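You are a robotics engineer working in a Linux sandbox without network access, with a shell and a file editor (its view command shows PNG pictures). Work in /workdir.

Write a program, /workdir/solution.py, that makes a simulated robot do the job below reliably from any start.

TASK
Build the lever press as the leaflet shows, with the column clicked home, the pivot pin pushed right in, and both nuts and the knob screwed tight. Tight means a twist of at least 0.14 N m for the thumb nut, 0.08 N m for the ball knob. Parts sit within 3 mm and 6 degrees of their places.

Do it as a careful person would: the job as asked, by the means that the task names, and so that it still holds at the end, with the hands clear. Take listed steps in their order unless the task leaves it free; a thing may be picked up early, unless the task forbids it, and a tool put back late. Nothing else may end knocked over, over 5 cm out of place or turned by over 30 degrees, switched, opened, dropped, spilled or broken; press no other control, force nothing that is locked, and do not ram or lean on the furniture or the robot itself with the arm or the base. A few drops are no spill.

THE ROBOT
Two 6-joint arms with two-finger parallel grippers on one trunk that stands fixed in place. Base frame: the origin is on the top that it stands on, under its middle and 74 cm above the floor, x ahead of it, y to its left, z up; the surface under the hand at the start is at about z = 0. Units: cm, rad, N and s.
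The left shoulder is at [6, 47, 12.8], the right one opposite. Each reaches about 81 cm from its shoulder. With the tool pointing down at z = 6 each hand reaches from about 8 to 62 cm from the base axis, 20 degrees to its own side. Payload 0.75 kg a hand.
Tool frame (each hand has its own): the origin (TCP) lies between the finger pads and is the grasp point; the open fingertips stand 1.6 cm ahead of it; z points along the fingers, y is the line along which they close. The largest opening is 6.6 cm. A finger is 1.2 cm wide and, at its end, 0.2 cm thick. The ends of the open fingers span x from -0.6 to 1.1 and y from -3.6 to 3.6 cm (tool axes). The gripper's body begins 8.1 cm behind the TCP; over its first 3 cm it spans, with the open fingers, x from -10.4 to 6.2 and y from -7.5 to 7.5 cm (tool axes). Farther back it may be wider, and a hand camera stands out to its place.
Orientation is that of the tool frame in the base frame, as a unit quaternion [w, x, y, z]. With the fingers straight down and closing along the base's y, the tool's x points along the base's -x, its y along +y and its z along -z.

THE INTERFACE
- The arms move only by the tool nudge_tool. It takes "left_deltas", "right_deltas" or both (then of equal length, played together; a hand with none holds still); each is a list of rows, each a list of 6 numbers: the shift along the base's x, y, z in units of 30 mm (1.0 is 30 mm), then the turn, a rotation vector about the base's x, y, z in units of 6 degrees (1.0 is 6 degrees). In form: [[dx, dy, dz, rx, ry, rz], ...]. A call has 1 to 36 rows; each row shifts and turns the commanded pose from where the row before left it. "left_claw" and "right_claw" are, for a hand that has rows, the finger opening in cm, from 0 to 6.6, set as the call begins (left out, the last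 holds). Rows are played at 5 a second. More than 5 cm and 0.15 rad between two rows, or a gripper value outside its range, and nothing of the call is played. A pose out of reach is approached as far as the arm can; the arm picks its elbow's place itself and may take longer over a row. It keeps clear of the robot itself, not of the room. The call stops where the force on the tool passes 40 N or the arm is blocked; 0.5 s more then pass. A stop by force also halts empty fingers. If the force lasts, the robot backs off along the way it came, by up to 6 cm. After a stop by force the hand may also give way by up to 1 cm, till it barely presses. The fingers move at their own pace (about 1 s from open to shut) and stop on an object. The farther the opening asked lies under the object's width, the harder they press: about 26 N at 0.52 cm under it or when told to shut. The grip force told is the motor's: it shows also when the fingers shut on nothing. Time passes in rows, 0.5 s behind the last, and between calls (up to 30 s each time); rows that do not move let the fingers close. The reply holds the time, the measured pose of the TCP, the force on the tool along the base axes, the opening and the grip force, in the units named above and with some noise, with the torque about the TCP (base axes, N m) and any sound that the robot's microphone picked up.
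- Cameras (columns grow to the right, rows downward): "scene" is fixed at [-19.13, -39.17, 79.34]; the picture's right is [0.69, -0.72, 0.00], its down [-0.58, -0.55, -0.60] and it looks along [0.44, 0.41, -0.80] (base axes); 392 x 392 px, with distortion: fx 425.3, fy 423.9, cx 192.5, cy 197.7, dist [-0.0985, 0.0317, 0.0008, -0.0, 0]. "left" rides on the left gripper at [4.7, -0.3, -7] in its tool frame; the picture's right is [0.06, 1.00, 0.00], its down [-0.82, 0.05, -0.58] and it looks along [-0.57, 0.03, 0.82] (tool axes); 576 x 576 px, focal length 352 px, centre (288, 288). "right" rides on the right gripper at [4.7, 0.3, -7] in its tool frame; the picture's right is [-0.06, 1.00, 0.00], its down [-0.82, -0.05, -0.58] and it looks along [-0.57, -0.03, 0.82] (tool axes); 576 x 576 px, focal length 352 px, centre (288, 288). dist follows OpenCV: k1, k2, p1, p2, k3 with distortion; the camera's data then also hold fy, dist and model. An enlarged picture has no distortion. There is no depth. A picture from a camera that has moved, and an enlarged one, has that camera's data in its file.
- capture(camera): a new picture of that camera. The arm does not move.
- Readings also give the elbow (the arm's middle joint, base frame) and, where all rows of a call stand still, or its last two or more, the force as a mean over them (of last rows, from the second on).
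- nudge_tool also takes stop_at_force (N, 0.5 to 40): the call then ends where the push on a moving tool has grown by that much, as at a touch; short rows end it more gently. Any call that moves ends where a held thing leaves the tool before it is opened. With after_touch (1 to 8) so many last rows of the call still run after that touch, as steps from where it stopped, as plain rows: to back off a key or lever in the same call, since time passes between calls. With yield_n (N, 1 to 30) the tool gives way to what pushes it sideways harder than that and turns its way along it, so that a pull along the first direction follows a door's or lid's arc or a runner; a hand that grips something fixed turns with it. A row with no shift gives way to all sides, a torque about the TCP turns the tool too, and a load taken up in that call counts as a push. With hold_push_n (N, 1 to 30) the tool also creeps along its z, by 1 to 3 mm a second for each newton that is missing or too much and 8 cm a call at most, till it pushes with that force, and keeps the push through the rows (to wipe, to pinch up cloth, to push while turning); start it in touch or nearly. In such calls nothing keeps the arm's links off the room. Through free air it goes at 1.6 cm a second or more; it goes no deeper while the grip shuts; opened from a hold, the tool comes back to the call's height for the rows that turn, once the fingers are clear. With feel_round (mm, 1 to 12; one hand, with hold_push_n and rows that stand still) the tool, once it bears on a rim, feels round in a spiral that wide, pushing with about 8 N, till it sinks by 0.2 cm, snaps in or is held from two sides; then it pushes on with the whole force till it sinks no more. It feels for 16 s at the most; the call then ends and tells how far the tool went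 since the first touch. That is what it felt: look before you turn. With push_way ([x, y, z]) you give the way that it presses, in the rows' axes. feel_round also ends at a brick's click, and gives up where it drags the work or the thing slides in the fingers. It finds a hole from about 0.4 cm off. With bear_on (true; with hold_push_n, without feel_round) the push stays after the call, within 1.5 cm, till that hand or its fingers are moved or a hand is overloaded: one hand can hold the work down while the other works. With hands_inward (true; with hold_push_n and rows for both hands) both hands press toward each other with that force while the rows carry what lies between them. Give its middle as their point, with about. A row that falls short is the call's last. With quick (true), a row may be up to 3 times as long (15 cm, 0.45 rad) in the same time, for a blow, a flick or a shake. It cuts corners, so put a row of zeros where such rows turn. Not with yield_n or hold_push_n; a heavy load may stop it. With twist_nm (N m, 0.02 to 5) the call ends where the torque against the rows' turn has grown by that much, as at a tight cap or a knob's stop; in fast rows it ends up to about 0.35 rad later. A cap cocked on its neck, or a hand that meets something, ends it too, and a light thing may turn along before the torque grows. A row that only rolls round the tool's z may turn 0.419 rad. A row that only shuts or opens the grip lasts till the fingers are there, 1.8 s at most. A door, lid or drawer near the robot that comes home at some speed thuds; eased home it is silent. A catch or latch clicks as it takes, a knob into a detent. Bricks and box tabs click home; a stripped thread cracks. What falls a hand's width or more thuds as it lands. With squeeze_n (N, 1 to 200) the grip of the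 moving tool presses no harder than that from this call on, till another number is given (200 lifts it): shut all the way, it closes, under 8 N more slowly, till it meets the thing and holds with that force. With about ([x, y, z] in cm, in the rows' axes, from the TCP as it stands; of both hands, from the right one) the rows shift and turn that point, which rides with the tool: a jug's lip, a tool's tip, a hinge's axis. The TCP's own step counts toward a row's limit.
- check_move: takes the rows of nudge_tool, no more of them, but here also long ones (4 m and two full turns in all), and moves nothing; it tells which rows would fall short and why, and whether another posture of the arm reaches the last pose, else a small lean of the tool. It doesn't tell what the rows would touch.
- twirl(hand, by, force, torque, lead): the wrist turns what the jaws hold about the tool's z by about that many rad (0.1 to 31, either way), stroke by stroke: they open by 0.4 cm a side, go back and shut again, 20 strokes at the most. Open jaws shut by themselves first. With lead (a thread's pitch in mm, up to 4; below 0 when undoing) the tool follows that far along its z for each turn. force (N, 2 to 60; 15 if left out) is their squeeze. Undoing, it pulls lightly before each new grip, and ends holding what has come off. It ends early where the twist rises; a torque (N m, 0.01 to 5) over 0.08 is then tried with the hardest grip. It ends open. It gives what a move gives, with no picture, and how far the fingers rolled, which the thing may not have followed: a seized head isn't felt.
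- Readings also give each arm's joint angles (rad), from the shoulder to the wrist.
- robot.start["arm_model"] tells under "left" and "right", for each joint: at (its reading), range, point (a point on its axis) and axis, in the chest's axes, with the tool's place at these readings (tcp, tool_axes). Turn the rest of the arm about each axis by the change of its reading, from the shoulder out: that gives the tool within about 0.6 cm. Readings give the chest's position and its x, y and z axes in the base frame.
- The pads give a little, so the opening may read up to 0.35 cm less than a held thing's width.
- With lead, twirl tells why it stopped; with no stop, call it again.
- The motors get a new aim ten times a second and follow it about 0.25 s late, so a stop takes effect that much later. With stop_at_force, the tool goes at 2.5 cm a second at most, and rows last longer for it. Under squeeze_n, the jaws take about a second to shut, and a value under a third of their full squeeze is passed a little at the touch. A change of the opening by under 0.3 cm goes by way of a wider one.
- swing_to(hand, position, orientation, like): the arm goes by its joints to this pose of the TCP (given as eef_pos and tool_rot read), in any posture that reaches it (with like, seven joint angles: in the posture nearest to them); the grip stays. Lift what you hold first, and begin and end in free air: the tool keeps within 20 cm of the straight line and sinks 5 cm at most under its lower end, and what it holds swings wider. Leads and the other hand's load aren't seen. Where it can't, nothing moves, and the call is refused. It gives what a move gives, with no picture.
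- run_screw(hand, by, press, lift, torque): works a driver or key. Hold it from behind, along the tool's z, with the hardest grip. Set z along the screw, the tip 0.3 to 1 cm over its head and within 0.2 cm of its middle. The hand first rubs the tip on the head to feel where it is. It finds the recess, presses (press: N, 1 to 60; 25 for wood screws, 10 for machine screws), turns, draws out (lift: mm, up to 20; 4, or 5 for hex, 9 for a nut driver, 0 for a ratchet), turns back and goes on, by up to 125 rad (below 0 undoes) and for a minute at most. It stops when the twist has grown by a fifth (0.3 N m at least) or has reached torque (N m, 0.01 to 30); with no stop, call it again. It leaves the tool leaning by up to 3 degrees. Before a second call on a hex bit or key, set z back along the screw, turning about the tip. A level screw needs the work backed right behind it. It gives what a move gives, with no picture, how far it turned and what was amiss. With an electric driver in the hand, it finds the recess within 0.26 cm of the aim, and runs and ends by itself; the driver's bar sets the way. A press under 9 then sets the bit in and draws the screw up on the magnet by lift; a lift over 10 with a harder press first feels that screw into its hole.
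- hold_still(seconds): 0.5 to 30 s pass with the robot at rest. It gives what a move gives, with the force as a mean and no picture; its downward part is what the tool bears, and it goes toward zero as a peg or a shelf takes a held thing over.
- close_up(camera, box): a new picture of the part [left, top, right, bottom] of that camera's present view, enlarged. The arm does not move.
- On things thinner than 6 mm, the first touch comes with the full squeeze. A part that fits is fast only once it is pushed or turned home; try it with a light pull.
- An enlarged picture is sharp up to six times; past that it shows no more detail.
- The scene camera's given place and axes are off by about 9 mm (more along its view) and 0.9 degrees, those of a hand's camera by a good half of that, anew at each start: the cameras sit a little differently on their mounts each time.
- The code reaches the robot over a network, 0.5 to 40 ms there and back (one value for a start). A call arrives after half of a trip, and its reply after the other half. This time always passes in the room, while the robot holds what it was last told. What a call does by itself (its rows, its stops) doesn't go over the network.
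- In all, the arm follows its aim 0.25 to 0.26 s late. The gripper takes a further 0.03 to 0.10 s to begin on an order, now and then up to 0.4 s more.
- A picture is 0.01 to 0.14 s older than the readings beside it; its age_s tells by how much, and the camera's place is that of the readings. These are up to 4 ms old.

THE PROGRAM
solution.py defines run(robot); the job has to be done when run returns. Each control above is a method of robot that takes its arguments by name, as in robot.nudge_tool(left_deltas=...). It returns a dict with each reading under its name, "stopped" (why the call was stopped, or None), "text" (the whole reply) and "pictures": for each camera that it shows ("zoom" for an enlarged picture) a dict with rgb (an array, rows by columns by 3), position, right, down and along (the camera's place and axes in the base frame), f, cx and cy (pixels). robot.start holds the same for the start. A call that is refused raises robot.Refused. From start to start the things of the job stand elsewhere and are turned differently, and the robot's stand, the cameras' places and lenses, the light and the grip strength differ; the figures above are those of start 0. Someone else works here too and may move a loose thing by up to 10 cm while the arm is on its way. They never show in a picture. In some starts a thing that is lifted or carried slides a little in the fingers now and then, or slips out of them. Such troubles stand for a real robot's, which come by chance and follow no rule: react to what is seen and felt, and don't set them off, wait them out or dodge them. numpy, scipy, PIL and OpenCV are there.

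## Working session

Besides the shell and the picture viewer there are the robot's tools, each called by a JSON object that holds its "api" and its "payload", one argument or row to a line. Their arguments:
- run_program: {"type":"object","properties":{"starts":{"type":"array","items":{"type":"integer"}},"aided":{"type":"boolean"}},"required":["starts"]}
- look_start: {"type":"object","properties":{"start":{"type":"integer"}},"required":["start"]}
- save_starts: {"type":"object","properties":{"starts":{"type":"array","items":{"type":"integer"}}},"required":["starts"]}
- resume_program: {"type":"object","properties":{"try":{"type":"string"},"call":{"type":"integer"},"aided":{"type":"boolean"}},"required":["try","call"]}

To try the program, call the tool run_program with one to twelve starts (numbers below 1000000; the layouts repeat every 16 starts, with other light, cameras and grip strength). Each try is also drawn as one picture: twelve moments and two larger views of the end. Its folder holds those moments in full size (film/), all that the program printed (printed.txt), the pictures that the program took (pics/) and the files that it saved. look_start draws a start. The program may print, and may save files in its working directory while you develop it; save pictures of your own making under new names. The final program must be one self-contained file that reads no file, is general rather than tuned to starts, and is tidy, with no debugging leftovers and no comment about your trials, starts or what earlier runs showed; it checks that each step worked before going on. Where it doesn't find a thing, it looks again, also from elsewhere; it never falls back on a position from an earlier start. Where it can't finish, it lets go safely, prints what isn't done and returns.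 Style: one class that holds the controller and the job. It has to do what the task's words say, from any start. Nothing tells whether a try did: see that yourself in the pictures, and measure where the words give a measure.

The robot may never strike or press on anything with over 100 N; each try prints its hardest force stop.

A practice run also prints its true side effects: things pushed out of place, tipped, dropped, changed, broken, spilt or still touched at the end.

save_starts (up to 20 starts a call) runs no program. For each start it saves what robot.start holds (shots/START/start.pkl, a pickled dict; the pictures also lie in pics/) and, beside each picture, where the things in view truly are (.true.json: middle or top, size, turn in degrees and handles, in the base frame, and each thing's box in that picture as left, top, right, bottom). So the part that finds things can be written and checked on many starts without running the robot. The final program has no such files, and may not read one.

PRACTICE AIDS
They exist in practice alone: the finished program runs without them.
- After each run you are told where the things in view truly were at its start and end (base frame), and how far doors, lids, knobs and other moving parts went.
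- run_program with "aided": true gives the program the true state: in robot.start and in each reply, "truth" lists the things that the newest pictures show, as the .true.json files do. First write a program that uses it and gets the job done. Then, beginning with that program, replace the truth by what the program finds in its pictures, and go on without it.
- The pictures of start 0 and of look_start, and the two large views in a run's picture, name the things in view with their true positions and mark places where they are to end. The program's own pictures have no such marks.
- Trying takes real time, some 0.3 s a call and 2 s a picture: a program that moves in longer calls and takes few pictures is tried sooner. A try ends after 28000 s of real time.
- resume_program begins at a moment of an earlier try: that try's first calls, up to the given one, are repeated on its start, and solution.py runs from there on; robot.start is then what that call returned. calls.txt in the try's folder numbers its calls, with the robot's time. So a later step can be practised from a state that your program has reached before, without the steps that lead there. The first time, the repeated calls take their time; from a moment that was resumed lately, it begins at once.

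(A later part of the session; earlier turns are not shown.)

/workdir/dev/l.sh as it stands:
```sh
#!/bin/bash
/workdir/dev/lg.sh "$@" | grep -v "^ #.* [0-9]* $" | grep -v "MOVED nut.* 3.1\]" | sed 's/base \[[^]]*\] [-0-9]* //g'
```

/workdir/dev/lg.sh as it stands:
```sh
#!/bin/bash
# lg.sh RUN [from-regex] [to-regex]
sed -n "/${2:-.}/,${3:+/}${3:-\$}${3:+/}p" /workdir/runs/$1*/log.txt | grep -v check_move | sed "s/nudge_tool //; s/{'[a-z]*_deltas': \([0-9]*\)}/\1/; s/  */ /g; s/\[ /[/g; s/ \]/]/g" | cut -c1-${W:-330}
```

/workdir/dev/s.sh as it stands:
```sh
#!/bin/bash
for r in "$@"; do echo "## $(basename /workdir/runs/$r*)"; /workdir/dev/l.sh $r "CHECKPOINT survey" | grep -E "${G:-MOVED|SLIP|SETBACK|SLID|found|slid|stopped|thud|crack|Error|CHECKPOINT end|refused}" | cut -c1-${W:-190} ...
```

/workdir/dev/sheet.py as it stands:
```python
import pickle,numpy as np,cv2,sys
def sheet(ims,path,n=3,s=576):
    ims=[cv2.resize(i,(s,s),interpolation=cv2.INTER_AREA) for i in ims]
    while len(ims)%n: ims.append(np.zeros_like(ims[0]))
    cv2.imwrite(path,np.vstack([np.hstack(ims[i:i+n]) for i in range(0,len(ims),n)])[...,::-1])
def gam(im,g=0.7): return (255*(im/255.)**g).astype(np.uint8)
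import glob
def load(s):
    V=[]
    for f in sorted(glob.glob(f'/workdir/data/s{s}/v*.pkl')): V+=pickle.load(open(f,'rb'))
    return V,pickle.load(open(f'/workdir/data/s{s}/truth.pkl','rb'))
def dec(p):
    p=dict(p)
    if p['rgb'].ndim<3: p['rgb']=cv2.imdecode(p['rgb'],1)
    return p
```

{"api": "run_program", "payload": {
  "starts": [111,104,66,68,69,70,72,73,80,81,82,83],
  "aided": true
}}

```text
start 111: the program ran to its end; ended at 1580 s after 1199 calls; force stops 1, the hardest at 40 N; side effects: none; picture: runs/065_start111/film.png
truly, at the start (base frame, cm): press base middle [37.1, -3.3, 1.9], turned -96.0 degrees; die plate middle [41.7, 12.1, 0.5], turned -117.0 degrees; brass nest middle [20.9, 3.6, 1.2], turned 16.0 degrees; press head middle [35.7, 29.3, 4.4], turned -70.0 degrees; guide bush middle [27.0, 10.6, 1.9], turned 31.0 degrees; return spring middle [44.3, -28.9, 1.1], turned 56.0 degrees; steel ram middle [34.9, -21.0, 5.2], turned -80.0 degrees; finger guard middle [35.8, -26.1, 3.4], turned -80.0 degrees; red lever middle [22.9, -15.0, 1.6], turned -124.0 degrees; pivot pin middle [13.9, -26.6, 0.9], turned -123.0 degrees; thumb nut middle [12.8, 23.5, 0.7], turned 140.0 degrees; square column middle [38.7, 20.2, 5.6], turned -50.0 degrees; ball knob middle [22.8, -44.6, 1.4], turned -59.0 degrees; wooden holder middle [35.4, -23.5, 1.5], turned -80.0 degrees; leaflet middle [60.4, 2.9, 13.3], turned -86.0 degrees
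truly, at the end (base frame, cm): press base middle [34.4, -6.1, 1.9], turned -78.0 degrees; die plate middle [34.6, -6.5, 1.9], turned 101.0 degrees; brass nest middle [34.6, -6.5, 2.6], turned -79.0 degrees; press head middle [33.9, -3.4, 14.8], turned -78.0 degrees; guide bush middle [34.6, -6.6, 12.2], turned 86.0 degrees; return spring middle [34.6, -6.6, 14.6], turned 144.0 degrees; steel ram middle [34.6, -6.6, 11.9], turned -45.0 degrees; finger guard middle [35.8, -12.3, 4.4], turned -78.0 degrees; red lever middle [34.7, -7.2, 18.3], turned -79.0 degrees; pivot pin middle [33.1, -3.1, 18.0], turned -78.0 degrees; thumb nut middle [31.4, -7.2, 3.1], turned 92.0 degrees; thumb nut middle [37.7, -5.9, 3.1], turned 48.0 degrees; square column middle [33.2, -0.2, 7.0], turned -78.0 degrees; ball knob middle [35.8, -12.7, 19.9], turned -88.0 degrees; wooden holder middle [35.2, -23.7, 1.5], turned -79.0 degrees
Setback: the ram is not where it was.
Setback: the ram is not where it was.
Setback: the ram is not where it was.
Setback: the ram is not where it was.
Setback: the ram is not where it was.
The press is built.

start 104: the program ran to its end; ended at 1238 s after 1009 calls; force stops 0; side effects: none; picture: runs/065_start104/film.png
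truly, at the start (base frame, cm): press base middle [24.8, -3.5, 1.9], turned -140.0 degrees; die plate middle [2.9, 8.7, 0.5], turned -82.0 degrees; brass nest middle [25.8, 11.7, 1.2], turned -42.0 degrees; press head middle [44.5, 26.4, 4.4], turned 67.0 degrees; guide bush middle [40.8, -33.6, 1.9], turned 152.0 degrees; return spring middle [39.8, -29.2, 1.1], turned 167.0 degrees; steel ram middle [34.4, -18.3, 5.2], turned -84.0 degrees; finger guard middle [34.9, -23.4, 3.4], turned -84.0 degrees; red lever middle [21.9, -23.7, 1.6], turned -136.0 degrees; pivot pin middle [8.7, -30.2, 0.9], turned -73.0 degrees; thumb nut middle [12.2, 30.8, 0.7], turned -29.0 degrees; thumb nut middle [8.8, 35.6, 0.7], turned -19.0 degrees; square column middle [27.2, 21.6, 5.6], turned -48.0 degrees; ball knob middle [22.4, -36.2, 1.4], turned 164.0 degrees; wooden holder middle [34.7, -20.9, 1.5], turned -84.0 degrees; leaflet middle [55.1, -4.5, 13.3], turned -89.0 degrees
truly, at the end (base frame, cm): press base middle [16.1, -4.2, 1.9], turned -138.0 degrees; die plate middle [15.8, -4.5, 1.9], turned -138.0 degrees; brass nest middle [15.7, -4.5, 2.6], turned 42.0 degrees; press head middle [18.1, -2.4, 14.8], turned -138.0 degrees; guide bush middle [15.7, -4.5, 12.1], turned 122.0 degrees; return spring middle [15.7, -4.5, 14.6], turned 44.0 degrees; steel ram middle [15.7, -4.5, 11.9], turned -91.0 degrees; finger guard middle [11.4, -8.4, 4.4], turned -138.0 degrees; red lever middle [15.2, -4.9, 18.3], turned -139.0 degrees; pivot pin middle [18.0, -1.5, 18.0], turned -138.0 degrees; thumb nut middle [13.6, -2.1, 3.1], turned -56.0 degrees; thumb nut middle [17.9, -6.9, 3.1], turned 90.0 degrees; square column middle [20.6, -0.1, 7.0], turned -138.0 degrees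; ball knob middle [11.0, -8.7, 19.9], turned 174.0 degrees; wooden holder middle [34.6, -21.0, 1.5], turned -84.0 degrees
The press is built.

start 66: the program ran to its end; ended at 1308 s after 1092 calls; force stops 0; side effects: none; picture: runs/065_start66/film.png
truly, at the start (base frame, cm): press base middle [38.7, -14.4, 1.9], turned 178.0 degrees; die plate middle [17.9, -9.4, 0.5], turned 158.0 degrees; press head middle [42.1, 32.4, 4.4], turned -171.0 degrees; guide bush middle [28.5, -48.1, 1.9], turned 152.0 degrees; steel ram middle [41.1, -31.1, 5.2], turned -74.0 degrees; finger guard middle [42.6, -36.1, 3.4], turned -74.0 degrees; red lever middle [31.9, -30.7, 1.6], turned -93.0 degrees; pivot pin middle [26.6, -37.9, 0.9], turned -123.0 degrees; thumb nut middle [20.4, 11.3, 0.7], turned -71.0 degrees; thumb nut middle [26.4, 27.2, 0.7], turned -71.0 degrees; square column middle [46.4, 9.4, 5.6], turned -123.0 degrees; ball knob middle [18.3, -37.4, 1.4], turned 103.0 degrees; wooden holder middle [41.9, -33.6, 1.5], turned -74.0 degrees; leaflet middle [60.7, -14.8, 13.3], turned -89.0 degrees
truly, at the end (base frame, cm): press base middle [38.7, -14.4, 1.9], turned 178.0 degrees; die plate middle [38.2, -14.3, 1.9], turned 178.0 degrees; brass nest middle [38.2, -14.3, 2.6], turned 177.0 degrees; press head middle [41.4, -14.5, 14.8], turned 178.0 degrees; guide bush middle [38.2, -14.3, 12.2], turned 156.0 degrees; return spring middle [38.1, -14.3, 14.6], turned 66.0 degrees; steel ram middle [38.2, -14.3, 11.9], turned -77.0 degrees; finger guard middle [32.3, -14.1, 4.4], turned -2.0 degrees; red lever middle [37.5, -14.4, 18.3], turned 178.0 degrees; pivot pin middle [41.9, -13.8, 18.0], turned 178.0 degrees; thumb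 nut middle [38.3, -11.2, 3.1], turned -120.0 degrees; thumb nut middle [38.1, -17.6, 3.1], turned 53.0 degrees; square column middle [44.7, -14.6, 7.0], turned -92.0 degrees; ball knob middle [31.9, -14.2, 19.9], turned 56.0 degrees; wooden holder middle [41.7, -33.6, 1.5], turned -74.0 degrees
The press is built.

start 68: the program ran to its end; ended at 1472 s after 1388 calls; force stops 0; side effects: none; picture: runs/065_start68/film.png
truly, at the start (base frame, cm): press base middle [19.5, 4.4, 1.9], turned 36.0 degrees; die plate middle [16.3, 24.3, 0.5], turned -17.0 degrees; brass nest middle [36.0, 19.3, 1.2], turned 29.0 degrees; press head middle [27.0, 41.7, 4.4], turned 169.0 degrees; guide bush middle [9.9, -8.6, 1.9], turned -75.0 degrees; return spring middle [17.4, -26.0, 1.1], turned 90.0 degrees; steel ram middle [34.0, -19.3, 5.2], turned -121.0 degrees; finger guard middle [31.4, -23.7, 3.4], turned -121.0 degrees; red lever middle [21.4, -19.5, 1.6], turned -95.0 degrees; pivot pin middle [14.0, -20.4, 0.9], turned -125.0 degrees; thumb nut middle [-6.3, 27.6, 0.7], turned 43.0 degrees; thumb nut middle [17.6, 40.2, 0.7], turned 0.0 degrees; square column middle [22.9, 27.6, 5.6], turned -62.0 degrees; ball knob middle [17.7, -32.4, 1.4], turned 90.0 degrees; wooden holder middle [32.7, -21.5, 1.5], turned -121.0 degrees; leaflet middle [50.1, 12.5, 13.3], turned -88.0 degrees
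truly, at the end (base frame, cm): press base middle [19.6, 1.8, 1.9], turned 37.0 degrees; die plate middle [19.9, 2.2, 1.9], turned 36.0 degrees; brass nest middle [19.9, 2.2, 2.6], turned 36.0 degrees; press head middle [17.4, 0.3, 14.8], turned 37.0 degrees; guide bush middle [20.0, 2.2, 12.2], turned -82.0 degrees; return spring middle [20.0, 2.2, 14.6], turned -83.0 degrees; steel ram middle [20.0, 2.1, 11.9], turned -129.0 degrees; finger guard middle [24.7, 5.7, 4.4], turned 37.0 degrees; red lever middle [20.5, 2.5, 18.3], turned 35.0 degrees; pivot pin middle [17.4, -0.6, 18.0], turned 36.0 degrees; thumb nut middle [18.1, 4.7, 3.1], turned 65.0 degrees; thumb nut middle [21.9, -0.4, 3.1], turned -82.0 degrees; square column middle [14.8, -1.7, 7.0], turned 37.0 degrees; ball knob middle [25.1, 5.8, 19.9], turned -144.0 degrees; wooden holder middle [32.5, -21.6, 1.5], turned -120.0 degrees; leaflet middle [50.1, 12.5, 13.3], turned -88.0 degrees
The press is built.

start 69: the program ran to its end; ended at 1604 s after 1533 calls; force stops 0; side effects: none; picture: runs/065_start69/film.png
truly, at the start (base frame, cm): press base middle [30.0, 0.0, 1.9], turned 142.0 degrees; die plate middle [37.6, 41.4, 0.5], turned 46.0 degrees; brass nest middle [44.8, 30.8, 1.2], turned -108.0 degrees; press head middle [31.2, 13.3, 4.4], turned 4.0 degrees; guide bush middle [10.3, -29.8, 1.9], turned 36.0 degrees; return spring middle [21.1, -41.5, 1.1], turned 50.0 degrees; steel ram middle [35.0, -15.5, 5.2], turned -85.0 degrees; finger guard middle [35.5, -20.7, 3.4], turned -85.0 degrees; red lever middle [28.6, -23.9, 1.6], turned -85.0 degrees; pivot pin middle [21.4, -19.5, 0.9], turned -98.0 degrees; thumb nut middle [9.7, 24.2, 0.7], turned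 46.0 degrees; thumb nut middle [21.6, 43.5, 0.7], turned -39.0 degrees; square column middle [27.2, 30.5, 5.6], turned -58.0 degrees; ball knob middle [4.7, -31.7, 1.4], turned 118.0 degrees; wooden holder middle [35.3, -18.1, 1.5], turned -85.0 degrees; leaflet middle [54.2, -0.9, 13.3], turned -88.0 degrees
truly, at the end (base frame, cm): press base middle [18.9, -5.1, 1.9], turned 136.0 degrees; die plate middle [18.6, -4.7, 1.9], turned 136.0 degrees; brass nest middle [18.6, -4.7, 2.6], turned 136.0 degrees; press head middle [20.8, -6.9, 14.8], turned 136.0 degrees; return spring middle [18.4, -4.7, 14.6], turned -28.0 degrees; steel ram middle [18.5, -4.8, 11.9], turned 92.0 degrees; finger guard middle [14.2, -0.7, 4.4], turned -44.0 degrees; red lever middle [18.0, -4.3, 18.3], turned 136.0 degrees; pivot pin middle [21.7, -6.8, 18.0], turned 136.0 degrees; thumb nut middle [20.7, -2.4, 3.1], turned -69.0 degrees; thumb nut middle [16.3, -7.1, 3.1], turned -127.0 degrees; square column middle [23.2, -9.2, 7.0], turned 46.0 degrees; ball knob middle [13.9, -0.5, 19.9], turned -15.0 degrees; wooden holder middle [35.2, -18.2, 1.5], turned -85.0 degrees
Setback: the plate is not where it was.
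Setback: the nut is not where it was.
Setback: the nut has slid in the fingers.
Setback: the right arm has no clear way.
Setback: the right arm has no clear way.
Setback: the lever slipped out of the fingers.
The press is built.

start 70: the program ran to its end; ended at 1302 s after 1364 calls; force stops 0; side effects: none; picture: runs/065_start70/film.png
truly, at the start (base frame, cm): press base middle [20.5, -0.4, 1.9], turned -158.0 degrees; die plate middle [-10.9, 36.6, 0.5], turned -156.0 degrees; brass nest middle [2.9, 28.4, 1.2], turned 47.0 degrees; press head middle [20.1, 24.3, 4.4], turned -96.0 degrees; guide bush middle [16.6, 11.7, 1.9], turned 119.0 degrees; return spring middle [40.9, -31.6, 1.1], turned 106.0 degrees; steel ram middle [30.5, -14.8, 5.2], turned -104.0 degrees; finger guard middle [29.3, -19.9, 3.4], turned -104.0 degrees; red lever middle [8.3, -17.8, 1.6], turned 180.0 degrees; pivot pin middle [11.6, -26.8, 0.9], turned -89.0 degrees; thumb nut middle [11.2, 21.1, 0.7], turned -106.0 degrees; square column middle [26.6, 30.1, 5.6], turned -61.0 degrees; ball knob middle [-0.1, -30.7, 1.4], turned -52.0 degrees; leaflet middle [46.4, 4.8, 13.3], turned -89.0 degrees; wooden holder middle [29.9, -17.4, 1.5], turned -104.0 degrees
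truly, at the end (base frame, cm): press base middle [20.5, -0.5, 1.9], turned -158.0 degrees; die plate middle [20.1, -0.7, 1.9], turned 22.0 degrees; brass nest middle [20.1, -0.7, 2.6], turned 22.0 degrees; press head middle [23.0, 0.5, 14.8], turned -158.0 degrees; guide bush middle [20.0, -0.6, 12.2], turned -136.0 degrees; return spring middle [20.0, -0.7, 14.6], turned 104.0 degrees; steel ram middle [20.0, -0.6, 11.9], turned -98.0 degrees; finger guard middle [14.6, -2.9, 4.4], turned -158.0 degrees; red lever middle [19.5, -0.9, 18.3], turned -158.0 degrees; pivot pin middle [23.2, 1.3, 18.0], turned -158.0 degrees; thumb nut middle [18.9, 2.3, 3.1], turned 97.0 degrees; thumb nut middle [21.3, -3.6, 3.1], turned 91.0 degrees; square column middle [26.1, 1.8, 7.0], turned -158.0 degrees; ball knob middle [14.2, -3.0, 19.9], turned -136.0 degrees; wooden holder middle [29.8, -17.5, 1.5], turned -103.0 degrees; leaflet middle [46.4, 4.8, 13.3], turned -89.0 degrees
Setback: the plate has slid in the fingers.
Setback: the bush slipped out of the fingers.
The press is built.

start 72: the program ran to its end; ended at 1352 s after 1081 calls; force stops 0; side effects: none; picture: runs/065_start72/film.png
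truly, at the start (base frame, cm): press base middle [24.8, -3.5, 1.9], turned -140.0 degrees; die plate middle [2.9, 8.7, 0.5], turned -82.0 degrees; brass nest middle [25.8, 11.7, 1.2], turned -42.0 degrees; press head middle [44.5, 26.4, 4.4], turned 67.0 degrees; guide bush middle [40.8, -33.6, 1.9], turned 152.0 degrees; return spring middle [39.8, -29.2, 1.1], turned 167.0 degrees; steel ram middle [34.4, -18.3, 5.2], turned -84.0 degrees; finger guard middle [34.9, -23.4, 3.4], turned -84.0 degrees; red lever middle [21.9, -23.7, 1.6], turned -136.0 degrees; pivot pin middle [8.7, -30.2, 0.9], turned -73.0 degrees; thumb nut middle [12.2, 30.8, 0.7], turned -29.0 degrees; thumb nut middle [8.8, 35.6, 0.7], turned -19.0 degrees; square column middle [27.2, 21.6, 5.6], turned -48.0 degrees; ball knob middle [22.4, -36.2, 1.4], turned 164.0 degrees; wooden holder middle [34.7, -20.9, 1.5], turned -84.0 degrees; leaflet middle [55.1, -4.5, 13.3], turned -89.0 degrees
truly, at the end (base frame, cm): press base middle [16.6, -4.2, 1.9], turned -135.0 degrees; die plate middle [16.3, -4.6, 1.9], turned -135.0 degrees; brass nest middle [16.3, -4.6, 2.6], turned 45.0 degrees; press head middle [18.5, -2.3, 14.8], turned -135.0 degrees; guide bush middle [16.3, -4.5, 12.1], turned 110.0 degrees; return spring middle [16.3, -4.5, 14.6], turned 151.0 degrees; steel ram middle [16.3, -4.5, 11.9], turned -90.0 degrees; finger guard middle [12.1, -8.7, 4.4], turned -135.0 degrees; red lever middle [15.7, -4.9, 18.3], turned -137.0 degrees; pivot pin middle [18.3, -1.4, 18.0], turned -135.0 degrees; thumb nut middle [14.0, -2.3, 3.1], turned -51.0 degrees; thumb nut middle [18.5, -6.8, 3.1], turned 138.0 degrees; square column middle [20.8, 0.1, 7.0], turned -135.0 degrees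; ball knob middle [11.6, -8.8, 19.9], turned 176.0 degrees; wooden holder middle [34.6, -20.9, 1.5], turned -84.0 degrees
Setback: the spring would not go in.
The press is built.

start 73: the program ran to its end; ended at 1416 s after 1275 calls; force stops 0; side effects: none; picture: runs/065_start73/film.png
truly, at the start (base frame, cm): press base middle [20.3, -5.6, 1.9], turned 30.0 degrees; die plate middle [32.9, 32.1, 0.5], turned -63.0 degrees; brass nest middle [39.3, 1.5, 1.2], turned -141.0 degrees; press head middle [22.8, 13.7, 4.4], turned 70.0 degrees; guide bush middle [46.5, -34.5, 1.9], turned -169.0 degrees; return spring middle [24.6, -37.2, 1.1], turned -93.0 degrees; steel ram middle [39.5, -17.8, 5.2], turned -112.0 degrees; finger guard middle [37.5, -22.6, 3.4], turned -112.0 degrees; red lever middle [28.4, -25.3, 1.6], turned -82.0 degrees; pivot pin middle [22.7, -26.9, 0.9], turned -100.0 degrees; thumb nut middle [31.4, 18.3, 0.7], turned -116.0 degrees; thumb nut middle [13.8, 35.0, 0.7], turned 70.0 degrees; square column middle [38.9, 17.5, 5.6], turned -95.0 degrees; ball knob middle [14.2, -36.4, 1.4], turned -11.0 degrees; wooden holder middle [38.5, -20.2, 1.5], turned -112.0 degrees; leaflet middle [56.4, -5.8, 13.3], turned -90.0 degrees
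truly, at the end (base frame, cm): press base middle [20.3, -5.7, 1.9], turned 30.0 degrees; die plate middle [20.8, -5.4, 1.9], turned -150.0 degrees; brass nest middle [20.8, -5.5, 2.6], turned -149.0 degrees; press head middle [18.0, -7.0, 14.8], turned 30.0 degrees; guide bush middle [20.7, -5.4, 12.2], turned -50.0 degrees; return spring middle [20.8, -5.4, 14.6], turned 94.0 degrees; steel ram middle [20.7, -5.4, 11.9], turned 60.0 degrees; finger guard middle [25.9, -2.5, 4.4], turned 31.0 degrees; red lever middle [21.3, -5.0, 18.3], turned 30.0 degrees; pivot pin middle [18.0, -7.9, 18.0], turned 30.0 degrees; thumb nut middle [19.1, -2.7, 3.1], turned -176.0 degrees; thumb nut middle [22.4, -8.2, 3.1], turned 0.0 degrees; square column middle [15.1, -8.7, 7.0], turned 120.0 degrees; ball knob middle [26.2, -2.2, 19.9], turned 65.0 degrees; wooden holder middle [38.2, -20.5, 1.5], turned -111.0 degrees
Setback: the nut is not where it was.
Setback: the nut has slid in the fingers.
The press is built.

start 80: the program ran to its end; ended at 1619 s after 1780 calls; force stops 0; side effects: none; picture: runs/065_start80/film.png
truly, at the start (base frame, cm): press base middle [24.8, 2.8, 1.9], turned 65.0 degrees; die plate middle [17.4, 36.9, 0.5], turned 162.0 degrees; brass nest middle [10.0, 11.2, 1.2], turned -175.0 degrees; press head middle [42.6, 33.4, 4.4], turned -74.0 degrees; guide bush middle [33.4, -14.0, 1.9], turned 13.0 degrees; return spring middle [17.1, -10.8, 1.1], turned 49.0 degrees; steel ram middle [24.3, -18.5, 5.2], turned -85.0 degrees; finger guard middle [24.7, -23.7, 3.4], turned -85.0 degrees; red lever middle [9.9, -14.9, 1.6], turned -61.0 degrees; pivot pin middle [25.1, -31.0, 0.9], turned -62.0 degrees; thumb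 nut middle [15.6, 26.9, 0.7], turned -116.0 degrees; thumb nut middle [9.1, 31.7, 0.7], turned 118.0 degrees; square column middle [26.3, 26.1, 5.6], turned -47.0 degrees; ball knob middle [10.9, -30.5, 1.4], turned 51.0 degrees; leaflet middle [49.6, 3.2, 13.3], turned -94.0 degrees; wooden holder middle [24.5, -21.1, 1.5], turned -85.0 degrees
truly, at the end (base frame, cm): press base middle [23.9, 0.6, 1.9], turned 58.0 degrees; die plate middle [24.1, 1.0, 1.9], turned -122.0 degrees; brass nest middle [24.1, 1.0, 2.6], turned -122.0 degrees; press head middle [22.5, -1.7, 14.8], turned 58.0 degrees; guide bush middle [24.2, 1.0, 12.1], turned 70.0 degrees; return spring middle [24.2, 1.0, 14.6], turned -48.0 degrees; steel ram middle [24.2, 1.0, 11.9], turned -108.0 degrees; finger guard middle [27.3, 6.0, 4.4], turned -122.0 degrees; red lever middle [24.6, 1.5, 18.3], turned 56.0 degrees; pivot pin middle [22.9, -2.5, 18.0], turned 58.0 degrees; thumb nut middle [21.5, 2.7, 3.1], turned -140.0 degrees; thumb nut middle [26.9, -0.7, 3.1], turned 177.0 degrees; square column middle [20.7, -4.5, 7.0], turned 58.0 degrees; ball knob middle [27.8, 6.2, 19.9], turned 40.0 degrees; wooden holder middle [24.3, -21.3, 1.5], turned -85.0 degrees
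Setback: the nut slipped out of the fingers.
Setback: the head slipped out of the fingers.
The press is built.

start 81: the program ran to its end; ended at 1361 s after 1131 calls; force stops 0; side effects: none; picture: runs/065_start81/film.png
truly, at the start (base frame, cm): press base middle [33.9, -7.1, 1.9], turned 176.0 degrees; die plate middle [2.5, 29.0, 0.5], turned 61.0 degrees; brass nest middle [28.3, 6.7, 1.2], turned -10.0 degrees; press head middle [33.1, 12.4, 4.4], turned -179.0 degrees; guide bush middle [37.3, -43.3, 1.9], turned -3.0 degrees; return spring middle [4.5, -9.6, 1.1], turned 3.0 degrees; steel ram middle [38.4, -21.0, 5.2], turned -78.0 degrees; finger guard middle [39.5, -26.1, 3.4], turned -78.0 degrees; red lever middle [24.5, -23.6, 1.6], turned 55.0 degrees; pivot pin middle [9.9, -27.2, 0.9], turned -121.0 degrees; thumb nut middle [12.4, 21.3, 0.7], turned 103.0 degrees; thumb nut middle [33.2, 38.7, 0.7], turned -145.0 degrees; square column middle [34.3, 18.6, 5.6], turned -95.0 degrees; ball knob middle [7.9, -34.4, 1.4], turned 15.0 degrees; leaflet middle [55.7, -3.4, 13.3], turned -89.0 degrees; wooden holder middle [39.0, -23.5, 1.5], turned -78.0 degrees
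truly, at the end (base frame, cm): press base middle [31.4, -10.1, 1.9], turned 175.0 degrees; die plate middle [30.9, -10.0, 1.9], turned -4.0 degrees; brass nest middle [30.9, -10.0, 2.6], turned -4.0 degrees; press head middle [34.0, -10.4, 14.8], turned 176.0 degrees; guide bush middle [30.8, -10.1, 12.2], turned -10.0 degrees; return spring middle [30.8, -10.1, 14.6], turned -77.0 degrees; steel ram middle [30.8, -10.1, 11.9], turned -110.0 degrees; finger guard middle [25.0, -9.6, 4.4], turned -4.0 degrees; red lever middle [30.2, -10.0, 18.3], turned 174.0 degrees; pivot pin middle [34.6, -9.7, 18.0], turned 176.0 degrees; thumb nut middle [31.1, -6.9, 3.1], turned 48.0 degrees; thumb nut middle [30.6, -13.3, 3.1], turned -44.0 degrees; square column middle [37.4, -10.6, 7.0], turned -94.0 degrees; ball knob middle [24.6, -9.4, 19.9], turned -157.0 degrees; wooden holder middle [39.0, -23.5, 1.5], turned -79.0 degrees
The press is built.

start 82: the program ran to its end; ended at 1267 s after 1041 calls; force stops 0; side effects: none; picture: runs/065_start82/film.png
truly, at the start (base frame, cm): press base middle [38.7, -14.4, 1.9], turned 178.0 degrees; die plate middle [17.9, -9.4, 0.5], turned 157.0 degrees; brass nest middle [25.3, 5.4, 1.2], turned 171.0 degrees; press head middle [42.1, 32.4, 4.4], turned -171.0 degrees; guide bush middle [28.5, -48.1, 1.9], turned 152.0 degrees; steel ram middle [41.1, -31.1, 5.2], turned -74.0 degrees; finger guard middle [42.6, -36.1, 3.4], turned -74.0 degrees; red lever middle [31.9, -30.7, 1.6], turned -93.0 degrees; pivot pin middle [26.6, -37.9, 0.9], turned -123.0 degrees; thumb nut middle [20.4, 11.3, 0.7], turned -71.0 degrees; thumb nut middle [26.4, 27.2, 0.7], turned -71.0 degrees; square column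 middle [46.4, 9.4, 5.6], turned -123.0 degrees; ball knob middle [18.3, -37.4, 1.4], turned 103.0 degrees; wooden holder middle [41.8, -33.6, 1.5], turned -74.0 degrees; leaflet middle [60.7, -14.8, 13.3], turned -89.0 degrees
truly, at the end (base frame, cm): press base middle [38.6, -14.5, 1.9], turned 178.0 degrees; die plate middle [38.1, -14.5, 1.9], turned 179.0 degrees; brass nest middle [38.1, -14.5, 2.6], turned 179.0 degrees; press head middle [41.3, -14.6, 14.8], turned 179.0 degrees; guide bush middle [38.1, -14.5, 12.1], turned 153.0 degrees; return spring middle [38.1, -14.5, 14.6], turned 68.0 degrees; steel ram middle [38.1, -14.5, 11.9], turned -77.0 degrees; finger guard middle [32.2, -14.4, 4.4], turned -1.0 degrees; red lever middle [37.4, -14.4, 18.3], turned 177.0 degrees; pivot pin middle [41.8, -13.9, 18.0], turned 178.0 degrees; thumb nut middle [38.0, -17.7, 3.1], turned -108.0 degrees; thumb nut middle [38.2, -11.3, 3.1], turned -147.0 degrees; square column middle [44.6, -14.7, 7.0], turned -91.0 degrees; ball knob middle [31.8, -14.1, 19.9], turned 55.0 degrees; wooden holder middle [41.8, -33.6, 1.5], turned -73.0 degrees
Setback: the plate is not where it was.
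The press is built.

start 83: the program ran to its end; ended at 1446 s after 1285 calls; force stops 0; side effects: none; picture: runs/065_start83/film.png
truly, at the start (base frame, cm): press base middle [26.6, 3.0, 1.9], turned 35.0 degrees; die plate middle [52.4, 38.6, 0.5], turned -81.0 degrees; brass nest middle [18.0, 17.9, 1.2], turned 136.0 degrees; press head middle [28.3, 42.1, 4.4], turned -55.0 degrees; return spring middle [23.3, -10.5, 1.1], turned 138.0 degrees; steel ram middle [37.9, -18.7, 5.2], turned -76.0 degrees; finger guard middle [39.2, -23.8, 3.4], turned -76.0 degrees; red lever middle [29.5, -17.4, 1.6], turned -96.0 degrees; pivot pin middle [34.7, -33.7, 0.9], turned -102.0 degrees; thumb nut middle [13.0, 17.5, 0.7], turned -90.0 degrees; thumb nut middle [7.1, 31.1, 0.7], turned 5.0 degrees; square column middle [47.4, 25.2, 5.6], turned -121.0 degrees; ball knob middle [13.5, -33.8, 1.4], turned 43.0 degrees; wooden holder middle [38.5, -21.2, 1.5], turned -76.0 degrees; leaflet middle [58.2, -4.1, 13.3], turned -92.0 degrees
truly, at the end (base frame, cm): press base middle [17.9, -2.7, 1.9], turned 52.0 degrees; die plate middle [18.2, -2.3, 1.9], turned -128.0 degrees; brass nest middle [18.2, -2.3, 2.6], turned -128.0 degrees; press head middle [16.2, -4.8, 14.8], turned 52.0 degrees; guide bush middle [18.2, -2.3, 12.1], turned -4.0 degrees; return spring middle [18.3, -2.3, 14.6], turned 80.0 degrees; steel ram middle [18.2, -2.3, 11.9], turned 113.0 degrees; finger guard middle [21.9, 2.3, 4.4], turned -128.0 degrees; red lever middle [18.7, -1.8, 18.3], turned 50.0 degrees; pivot pin middle [16.5, -5.6, 18.0], turned 52.0 degrees; thumb nut middle [15.7, -0.3, 3.1], turned 31.0 degrees; thumb nut middle [20.7, -4.3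, 3.1], turned -53.0 degrees; square column middle [14.2, -7.4, 7.0], turned 52.0 degrees; ball knob middle [22.3, 2.5, 19.9], turned -178.0 degrees; wooden holder middle [38.4, -21.3, 1.5], turned -76.0 degrees
Setback: the spring has slid in the fingers.
The press is built.
```

```bash
cd /workdir; dev/l.sh 065_start111 "CHECKPOINT spring" "CHECKPOINT ram" | grep -v "^ #" | cut -c1-150 | head -60; G="stopped" dev/s.sh 065_start111; G="SETBACK|=====|found|CHECK " W=150 N=22 dev/s.sh 065_start69
```

```text
CHECKPOINT spring real 760 cpu 71 641
 ===== ram right 2.7 (0, -16) False False
 fit#645 ram 0.38 len 15 [0.46 0.4 -0.29] [-0.31 -0.37 -0.42]
 fit#645 holder 0.64 len 53 [0.1 -0.09 0.04] [0.01 0.09 -0.48]
 SETBACK the ram is not where it was
 examined ram 0.69 [35.18 -21.01 5.2] [0. -0. 1.]
 fit#672 ram 0.69 len 18 [0.43 0.14 0.03] [-1.39 0.06 -0.56]
 fit#672 ram 0.74 len 18 [0.52 0.47 -0.14] [-0.24 0.37 0.79]
 fit#672 ram 0.67 len 19 [-0.03 0. -0.] [-2.12 2.21 -0.87]
 found ram 0.69 [35.18 -21.01 5.2] [0. -0. 1.]
 found truly [35.1, -21.2, 5.2] yaw -80.0 tilt 4 believed tilt 0
 ===== ram right 3.4 (0, -16) False False
 fit#678 ram 0.36 len 15 [0.27 0.44 -0.26] [-0.42 0.04 -0.46]
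 SETBACK the ram is not where it was
 examined ram 0.69 [35.18 -21.01 5.2] [0. -0. 1.]
 fit#704 ram 0.70 len 18 [0.47 0.17 0.04] [-1.41 0.05 -0.28]
 fit#704 ram 0.74 len 18 [0.52 0.51 -0.13] [-0.14 0.44 0.12]
 fit#704 ram 0.67 len 19 [0.01 0.01 0.02] [-2.04 2.12 -0.93]
 found ram 0.69 [35.18 -21.01 5.2] [0. -0. 1.]
 found truly [35.1, -21.2, 5.2] yaw -80.0 tilt 4 believed tilt 0
 ===== ram right 4.1 (0, -16) False False
 fit#710 ram 0.38 len 15 [0.34 0.42 -0.26] [-0.33 -0.22 -0.32]
 SETBACK the ram is not where it was
 examined ram 0.68 [35.18 -21.01 5.2] [0. -0. 1.]
 fit#737 ram 0.69 len 18 [0.46 0.16 0.06] [-1.38 0.07 -0.59]
 fit#737 ram 0.75 len 18 [0.53 0.52 -0.11] [-0.15 0.43 0.1]
 fit#737 ram 0.65 len 19 [0.01 0.01 0.03] [-2. 2.11 -1.04]
 found ram 0.68 [35.18 -21.01 5.2] [0. -0. 1.]
 found truly [35.1, -21.2, 5.2] yaw -80.0 tilt 4 believed tilt 0
 ===== ram right 4.8 (0, -16) False False
 fit#743 ram 0.38 len 15 [0.33 0.45 -0.25] [-0.28 -0.22 -0.41]
 SETBACK the ram is not where it was
 examined ram 0.69 [35.18 -21.01 5.2] [0. -0. 1.]
 fit#770 ram 0.71 len 18 [0.45 0.16 0.07] [-1.38 0.11 -0.65]
 fit#770 ram 0.74 len 18 [0.5 0.5 -0.13] [-0.17 0.43 -0.38]
 fit#770 ram 0.65 len 19 [-0.01 0.05 0.04] [-1.96 2.16 -0.94]
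 found ram 0.69 [35.18 -21.01 5.2] [0. -0. 1.]
 found truly [35.1, -21.2, 5.2] yaw -80.0 tilt 4 believed tilt 0
 ===== ram right 5.5 (0, -16) False False
 fit#776 ram 0.37 len 15 [0.33 0.44 -0.28] [-0.27 -0.24 -0.36]
 SETBACK the ram is not where it was
 examined ram 0.69 [35.18 -21.01 5.2] [0. -0. 1.]
 fit#802 ram 0.73 len 18 [0.43 0.15 0.03] [-1.45 0.1 0.27]
 fit#802 ram 0.74 len 18 [0.52 0.48 -0.11] [-0.16 0.38 -0.58]
 fit#802 ram 0.66 len 19 [-0.02 0.03 0.02] [-2.05 2.15 -0.86]
 found ram 0.69 [35.18 -21.01 5.2] [0. -0. 1.]
 found truly [35.1, -21.2, 5.2] yaw -80.0 tilt 4 believed tilt 0
 ===== ram right 6.0 (0, -8) False False
 fit#808 ram 0.40 len 13 [0.33 0.43 -0.31] [-0.15 -0.22 -0.17]
 fit#811 ram 0.42 len 14 [0.01 -0.02 0.04] [-0.05 0.04 0.]
 fit#813 ram 0.46 len 14 [0. -0.02 0.09] [-0.04 0.07 0.]
 took [0.07 0.09 -0.14] 2.09
 SLID TRUE [14.39 -2.55 -2.4] yaw -3 tilt 4 z [4.7, 14.5] 0
 fit#816 ram held 0.75 len 15 [0.59 0.18 0.12] [0.56 -3.73 -0.01]
 fit#819 ram held 0.67 len 15 [0.02 0.03 0.02] [0.13 -0.07 -0.02]
 fit#819 head 0.64 len 48 [-0.11 0.05 -0.01] [0.05 0.73 0.33]
 fit#822 ram held 0.69 len 15 [-0. 0. -0.01] [0.06 -0.02 -0.01]
 fit#822 head 0.65 len 47 [-0.02 -0.03 -0.02] [0.02 0.12 -0.03]
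 settled [0.02 -0.01 8.97] TRUE [-0.07 0.11 8.9] yaw 30 tilt 1 z [16.1, 25.7] 0
 entered [0.02 0.07 6.71] TRUE [0.01 -0.01 6.6] yaw 30 tilt 1 z [13.8, 23.5] 0
## 065_start111
 #63 l t=134 9 [38.56 -0.02 3.28] F [-6.3 9.8 -3.1] w 4.38 33 stopped in row 9 (left hand): the force on the tool passed its limit at 40 N (the readings are from after the stop)
## 065_start69
 ===== plate left 3.0 (0, 0) False False
 SETBACK the plate is not where it was
 found plate 0.72 [31.73 43.69 0.5] [-0. -0. 1.]
 found truly [31.9, 43.4, 0.5] yaw 45.0 tilt 0 believed tilt 0
 ===== plate left 3.6 (0, 8) False False
 ===== nut left 2.9 (0, 0) False False
 ===== nut left 3.0 (0, 0) False False
 SETBACK the nut is not where it was
 found nut 0.63 [21.45 43.7 0.7] [0. 0. 1.]
 found truly [21.6, 43.5, 0.7] yaw -39.0 tilt 0 believed tilt 0
 CHECK left hand would fall short: row 6 (row 6: the arm would meet the robot's body; short by 1.1 cm and 0.0 rad; another posture of the arm reach
 CHECK left hand would fall short: row 6 (row 6: the arm would meet the robot's body; short by 2.5 cm and 0.0 rad; no clear posture reaches the las
 CHECK left hand would fall short: row 12 (row 12: the arm would meet the robot's body; short by 2.9 cm and 0.0 rad; no clear posture reaches the l
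 CHECK left hand would fall short: row 13 (row 13: the arm would meet the robot's body; short by 2.4 cm and 0.0 rad; no clear posture reaches the l
 CHECK left hand would fall short: row 6 (row 6: the arm would meet the robot's body; short by 1.9 cm and 0.0 rad; no clear posture reaches the las
 CHECK left hand would fall short: row 6 (row 6: the arm would meet the robot's body; short by 2.9 cm and 0.0 rad; no clear posture reaches the las
 CHECK left hand would fall short: row 6 (row 6: the arm would meet the robot's body; short by 0.4 cm and 0.0 rad; no clear posture reaches the las
 CHECK left hand would fall short: row 12, 13 (row 12: the arm would meet the robot's body; short by 0.4 cm and 0.0 rad; no clear posture reaches t
 CHECK left hand would fall short: row 6 (row 6: the arm would meet the robot's body; short by 1.7 cm and 0.0 rad; no clear posture reaches the las
 CHECK left hand would fall short: row 13 (row 13: the arm would meet the robot's body; short by 2.5 cm and 0.0 rad; no clear posture reaches the l
 CHECK left hand would fall short: row 6 (row 6: the arm would meet the robot's body; short by 2.2 cm and 0.0 rad; no clear posture reaches the las
 CHECK left hand would fall short: row 9 (row 9: the arm would meet the robot's body; short by 0.5 cm and 0.0 rad; no clear posture reaches the las
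```

```bash
cd /workdir && dev/l.sh 065_start72 "CHECKPOINT bush" "CHECKPOINT spring" | grep -v "^ #" | cut -c1-130 | head -48; cat dev/vs.py dev/vz.py
```

```text
CHECKPOINT bush real 760 cpu 96 576
 ===== spring right 3.0 (0, -8) False False
 fit#582 spring 0.76 len 16 [-0.06 -0.06 0.21] [0.3 -0.03 -1.23]
 fit#585 spring 0.69 len 16 [-0.02 -0. -0.01] [0.2 -0.09 0.03]
 fit#587 spring 0.66 len 15 [-0.01 -0.01 -0.01] [0.22 -0.07 0.02]
 took [0.03 0.05 0.04] 1.82
 fit#590 spring held 0.77 len 13 [0.01 -0.03 0.07] [-1.49 0.3 -0.01]
 fit#594 spring held 0.69 len 13 [-0. -0.01 -0.03] [0.13 -0.25 0.]
 fit#594 head 0.77 len 48 [-0. -0.01 0.04] [-0.12 0. -0.13]
 fit#597 spring held 0.67 len 14 [0. 0.08 0.13] [0.2 0.18 0.]
 fit#597 head 0.77 len 35 [0. 0.01 0.03] [0.08 0.32 -0.02]
 settled [0.02 -0.02 0.99] TRUE [-0.15 0.07 0.6] yaw -90 tilt 2 z [14.2, 16.4] 0
 entered [-0.12 0.01 0.28] TRUE [-0.08 0. -0.1] yaw -90 tilt 2 z [13.5, 15.8] 0
 entered [-0.09 0.02 0.29] TRUE [-0.15 -0.07 -0.1] yaw -90 tilt 2 z [13.5, 15.8] 0
 fit#603 spring held 0.68 len 14 [-0.01 0.03 0.] [1.26 0.12 0.]
 entered [-0.07 -0.02 0.31] TRUE [-0.22 -0. -0.1] yaw -90 tilt 2 z [13.5, 15.8] 0
 fit#607 spring held 0.68 len 13 [0.02 -0.09 -0.12] [-0.9 -0.26 -0.02]
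 fit#607 head 0.74 len 49 [-0. -0.02 0.06] [-0.07 -0.02 -0.]
 fit#610 spring held 0.65 len 14 [-0.01 0.09 0.13] [0.48 0.19 0.03]
 fit#610 head 0.76 len 37 [0.01 0.03 0.03] [0.22 0.27 -0.16]
 settled [0.02 0. 0.88] TRUE [-0.22 -0. 0.5] yaw -90 tilt 2 z [14.1, 16.4] 0
 entered [0.16 0.24 0.34] TRUE [-0.43 -0.07 0.1] yaw -90 tilt 15 z [13.5, 16.2] 0
 entered [0.12 0.18 0.3] TRUE [-0.36 0. 0.1] yaw -90 tilt 15 z [13.5, 16.1] 0
 fit#618 spring held 0.66 len 14 [0.02 -0.08 -0.02] [-1.67 -0.45 -0.04]
 entered [0.14 0.24 0.28] TRUE [-0.29 -0.07 0.1] yaw -89 tilt 15 z [13.5, 16.1] 0
 fit#622 spring held 0.67 len 14 [0. -0.05 -0.07] [-0.36 -0. 0.03]
 fit#622 head 0.76 len 48 [-0.01 0. 0.08] [-0.07 0.11 -0.07]
 fit#625 spring held 0.67 len 14 [-0. -0.01 -0.] [-0.12 -0.07 0.01]
 fit#625 head 0.76 len 37 [0.04 -0.02 -0.] [-0.06 0.21 0.2]
 settled [-0. -0.03 0.94] TRUE [-0.01 0.07 0.8] yaw -90 tilt 18 z [14.2, 16.9] 0
 entered [0.16 0.19 0.25] TRUE [-0.22 -0. 0.1] yaw -90 tilt 17 z [13.5, 16.2] 0
 entered [0.15 0.19 0.28] TRUE [-0.22 -0. 0.1] yaw -90 tilt 17 z [13.5, 16.2] 0
 fit#629 spring held 0.66 len 14 [0. 0.04 0.05] [0.24 -0.03 0.]
 entered [0.12 0.16 0.33] TRUE [-0.22 -0. 0.1] yaw -90 tilt 17 z [13.5, 16.2] 0
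 fit#633 spring held 0.67 len 14 [0.01 -0.01 -0.03] [-0.01 0.01 -0.01]
 fit#633 head 0.74 len 47 [0.03 -0.02 0.05] [-0.1 0.02 -0.08]
 fit#636 spring held 0.67 len 14 [-0.01 0.02 0.03] [0.12 0.17 0.01]
 fit#636 head 0.74 len 38 [-0.04 0. 0.04] [-0.04 0.39 0.27]
 settled [0.03 0.02 0.92] TRUE [-0.15 0.07 0.7] yaw -89 tilt 18 z [14.1, 16.8] 0
 entered [0.1 0.14 0.3] TRUE [-0.22 -0. 0.1] yaw -89 tilt 17 z [13.5, 16.2] 0
 entered [0.11 0.17 0.32] TRUE [-0.22 -0. 0.1] yaw -90 tilt 16 z [13.5, 16.2] 0
 fit#644 spring held 0.66 len 14 [-0. -0.01 -0.] [-0.21 0.03 -0.01]
 entered [0.11 0.18 0.32] TRUE [-0.22 -0. 0.1] yaw -90 tilt 16 z [13.5, 16.2] 0
 fit#648 spring held 0.66 len 14 [-0. -0.02 -0.07] [0.16 -0.02 0.]
 fit#648 head 0.75 len 48 [-0.04 0. 0.06] [-0.09 0.08 0.02]
 fit#651 spring held 0.64 len 14 [0.01 0.05 0.07] [0.31 -0.24 0.01]
 fit#651 head 0.75 len 37 [0.03 0. 0.02] [0.1 0.17 0.15]
 settled [0.02 0.01 0.91] TRUE [-0.08 0. 0.7] yaw -90 tilt 17 z [14.1, 16.8] 0
import sys,glob;sys.path.insert(0,'/workdir/dev')
from sheet import *
d=sorted(glob.glob(f'/workdir/runs/{sys.argv[1]}*'))[-1];lo,hi=int(sys.argv[2]),int(sys.argv[3])
F=[f for f in sorted(glob.glob(d+'/v*.jpg')) if lo<=int(f[-8:-4])<=hi]
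n=int(sys.argv[4]) if len(sys.argv)>4 else min(len(F),3)
sheet([cv2.imread(f)[...,::-1] for f in F],'/workdir/tmp/a.png',n,int(sys.argv[5]) if len(sys.argv)>5 else min(576,1500//n))
# vz.py RUN n1 n2 ... : zoomed crops of overlays round the drawn points
import sys,glob;sys.path.insert(0,'/workdir/dev')
from sheet import *
d=sorted(glob.glob(f'/workdir/runs/{sys.argv[1]}*'))[-1];L=[]
for n in sys.argv[2:]:
    im=cv2.imread(f'{d}/v{int(n):04d}.jpg')[...,::-1].astype(int)
    m=((im[...,2]>200)&(abs(im[...,0]-im[...,1])>90));ys,xs=np.nonzero(m)
    c=np.array([xs.min()+xs.max(),ys.min()+ys.max()])/2;r=max(np.ptp(xs),np.ptp(ys))*.65+15
    L.append(cv2.resize(cv2.getRectSubPix(im.astype(np.uint8),(int(2*r),)*2,tuple(c)),(480,480),interpolation=cv2.INTER_CUBIC))
sheet(L,'/workdir/tmp/a.png',min(len(L),3),480)
```

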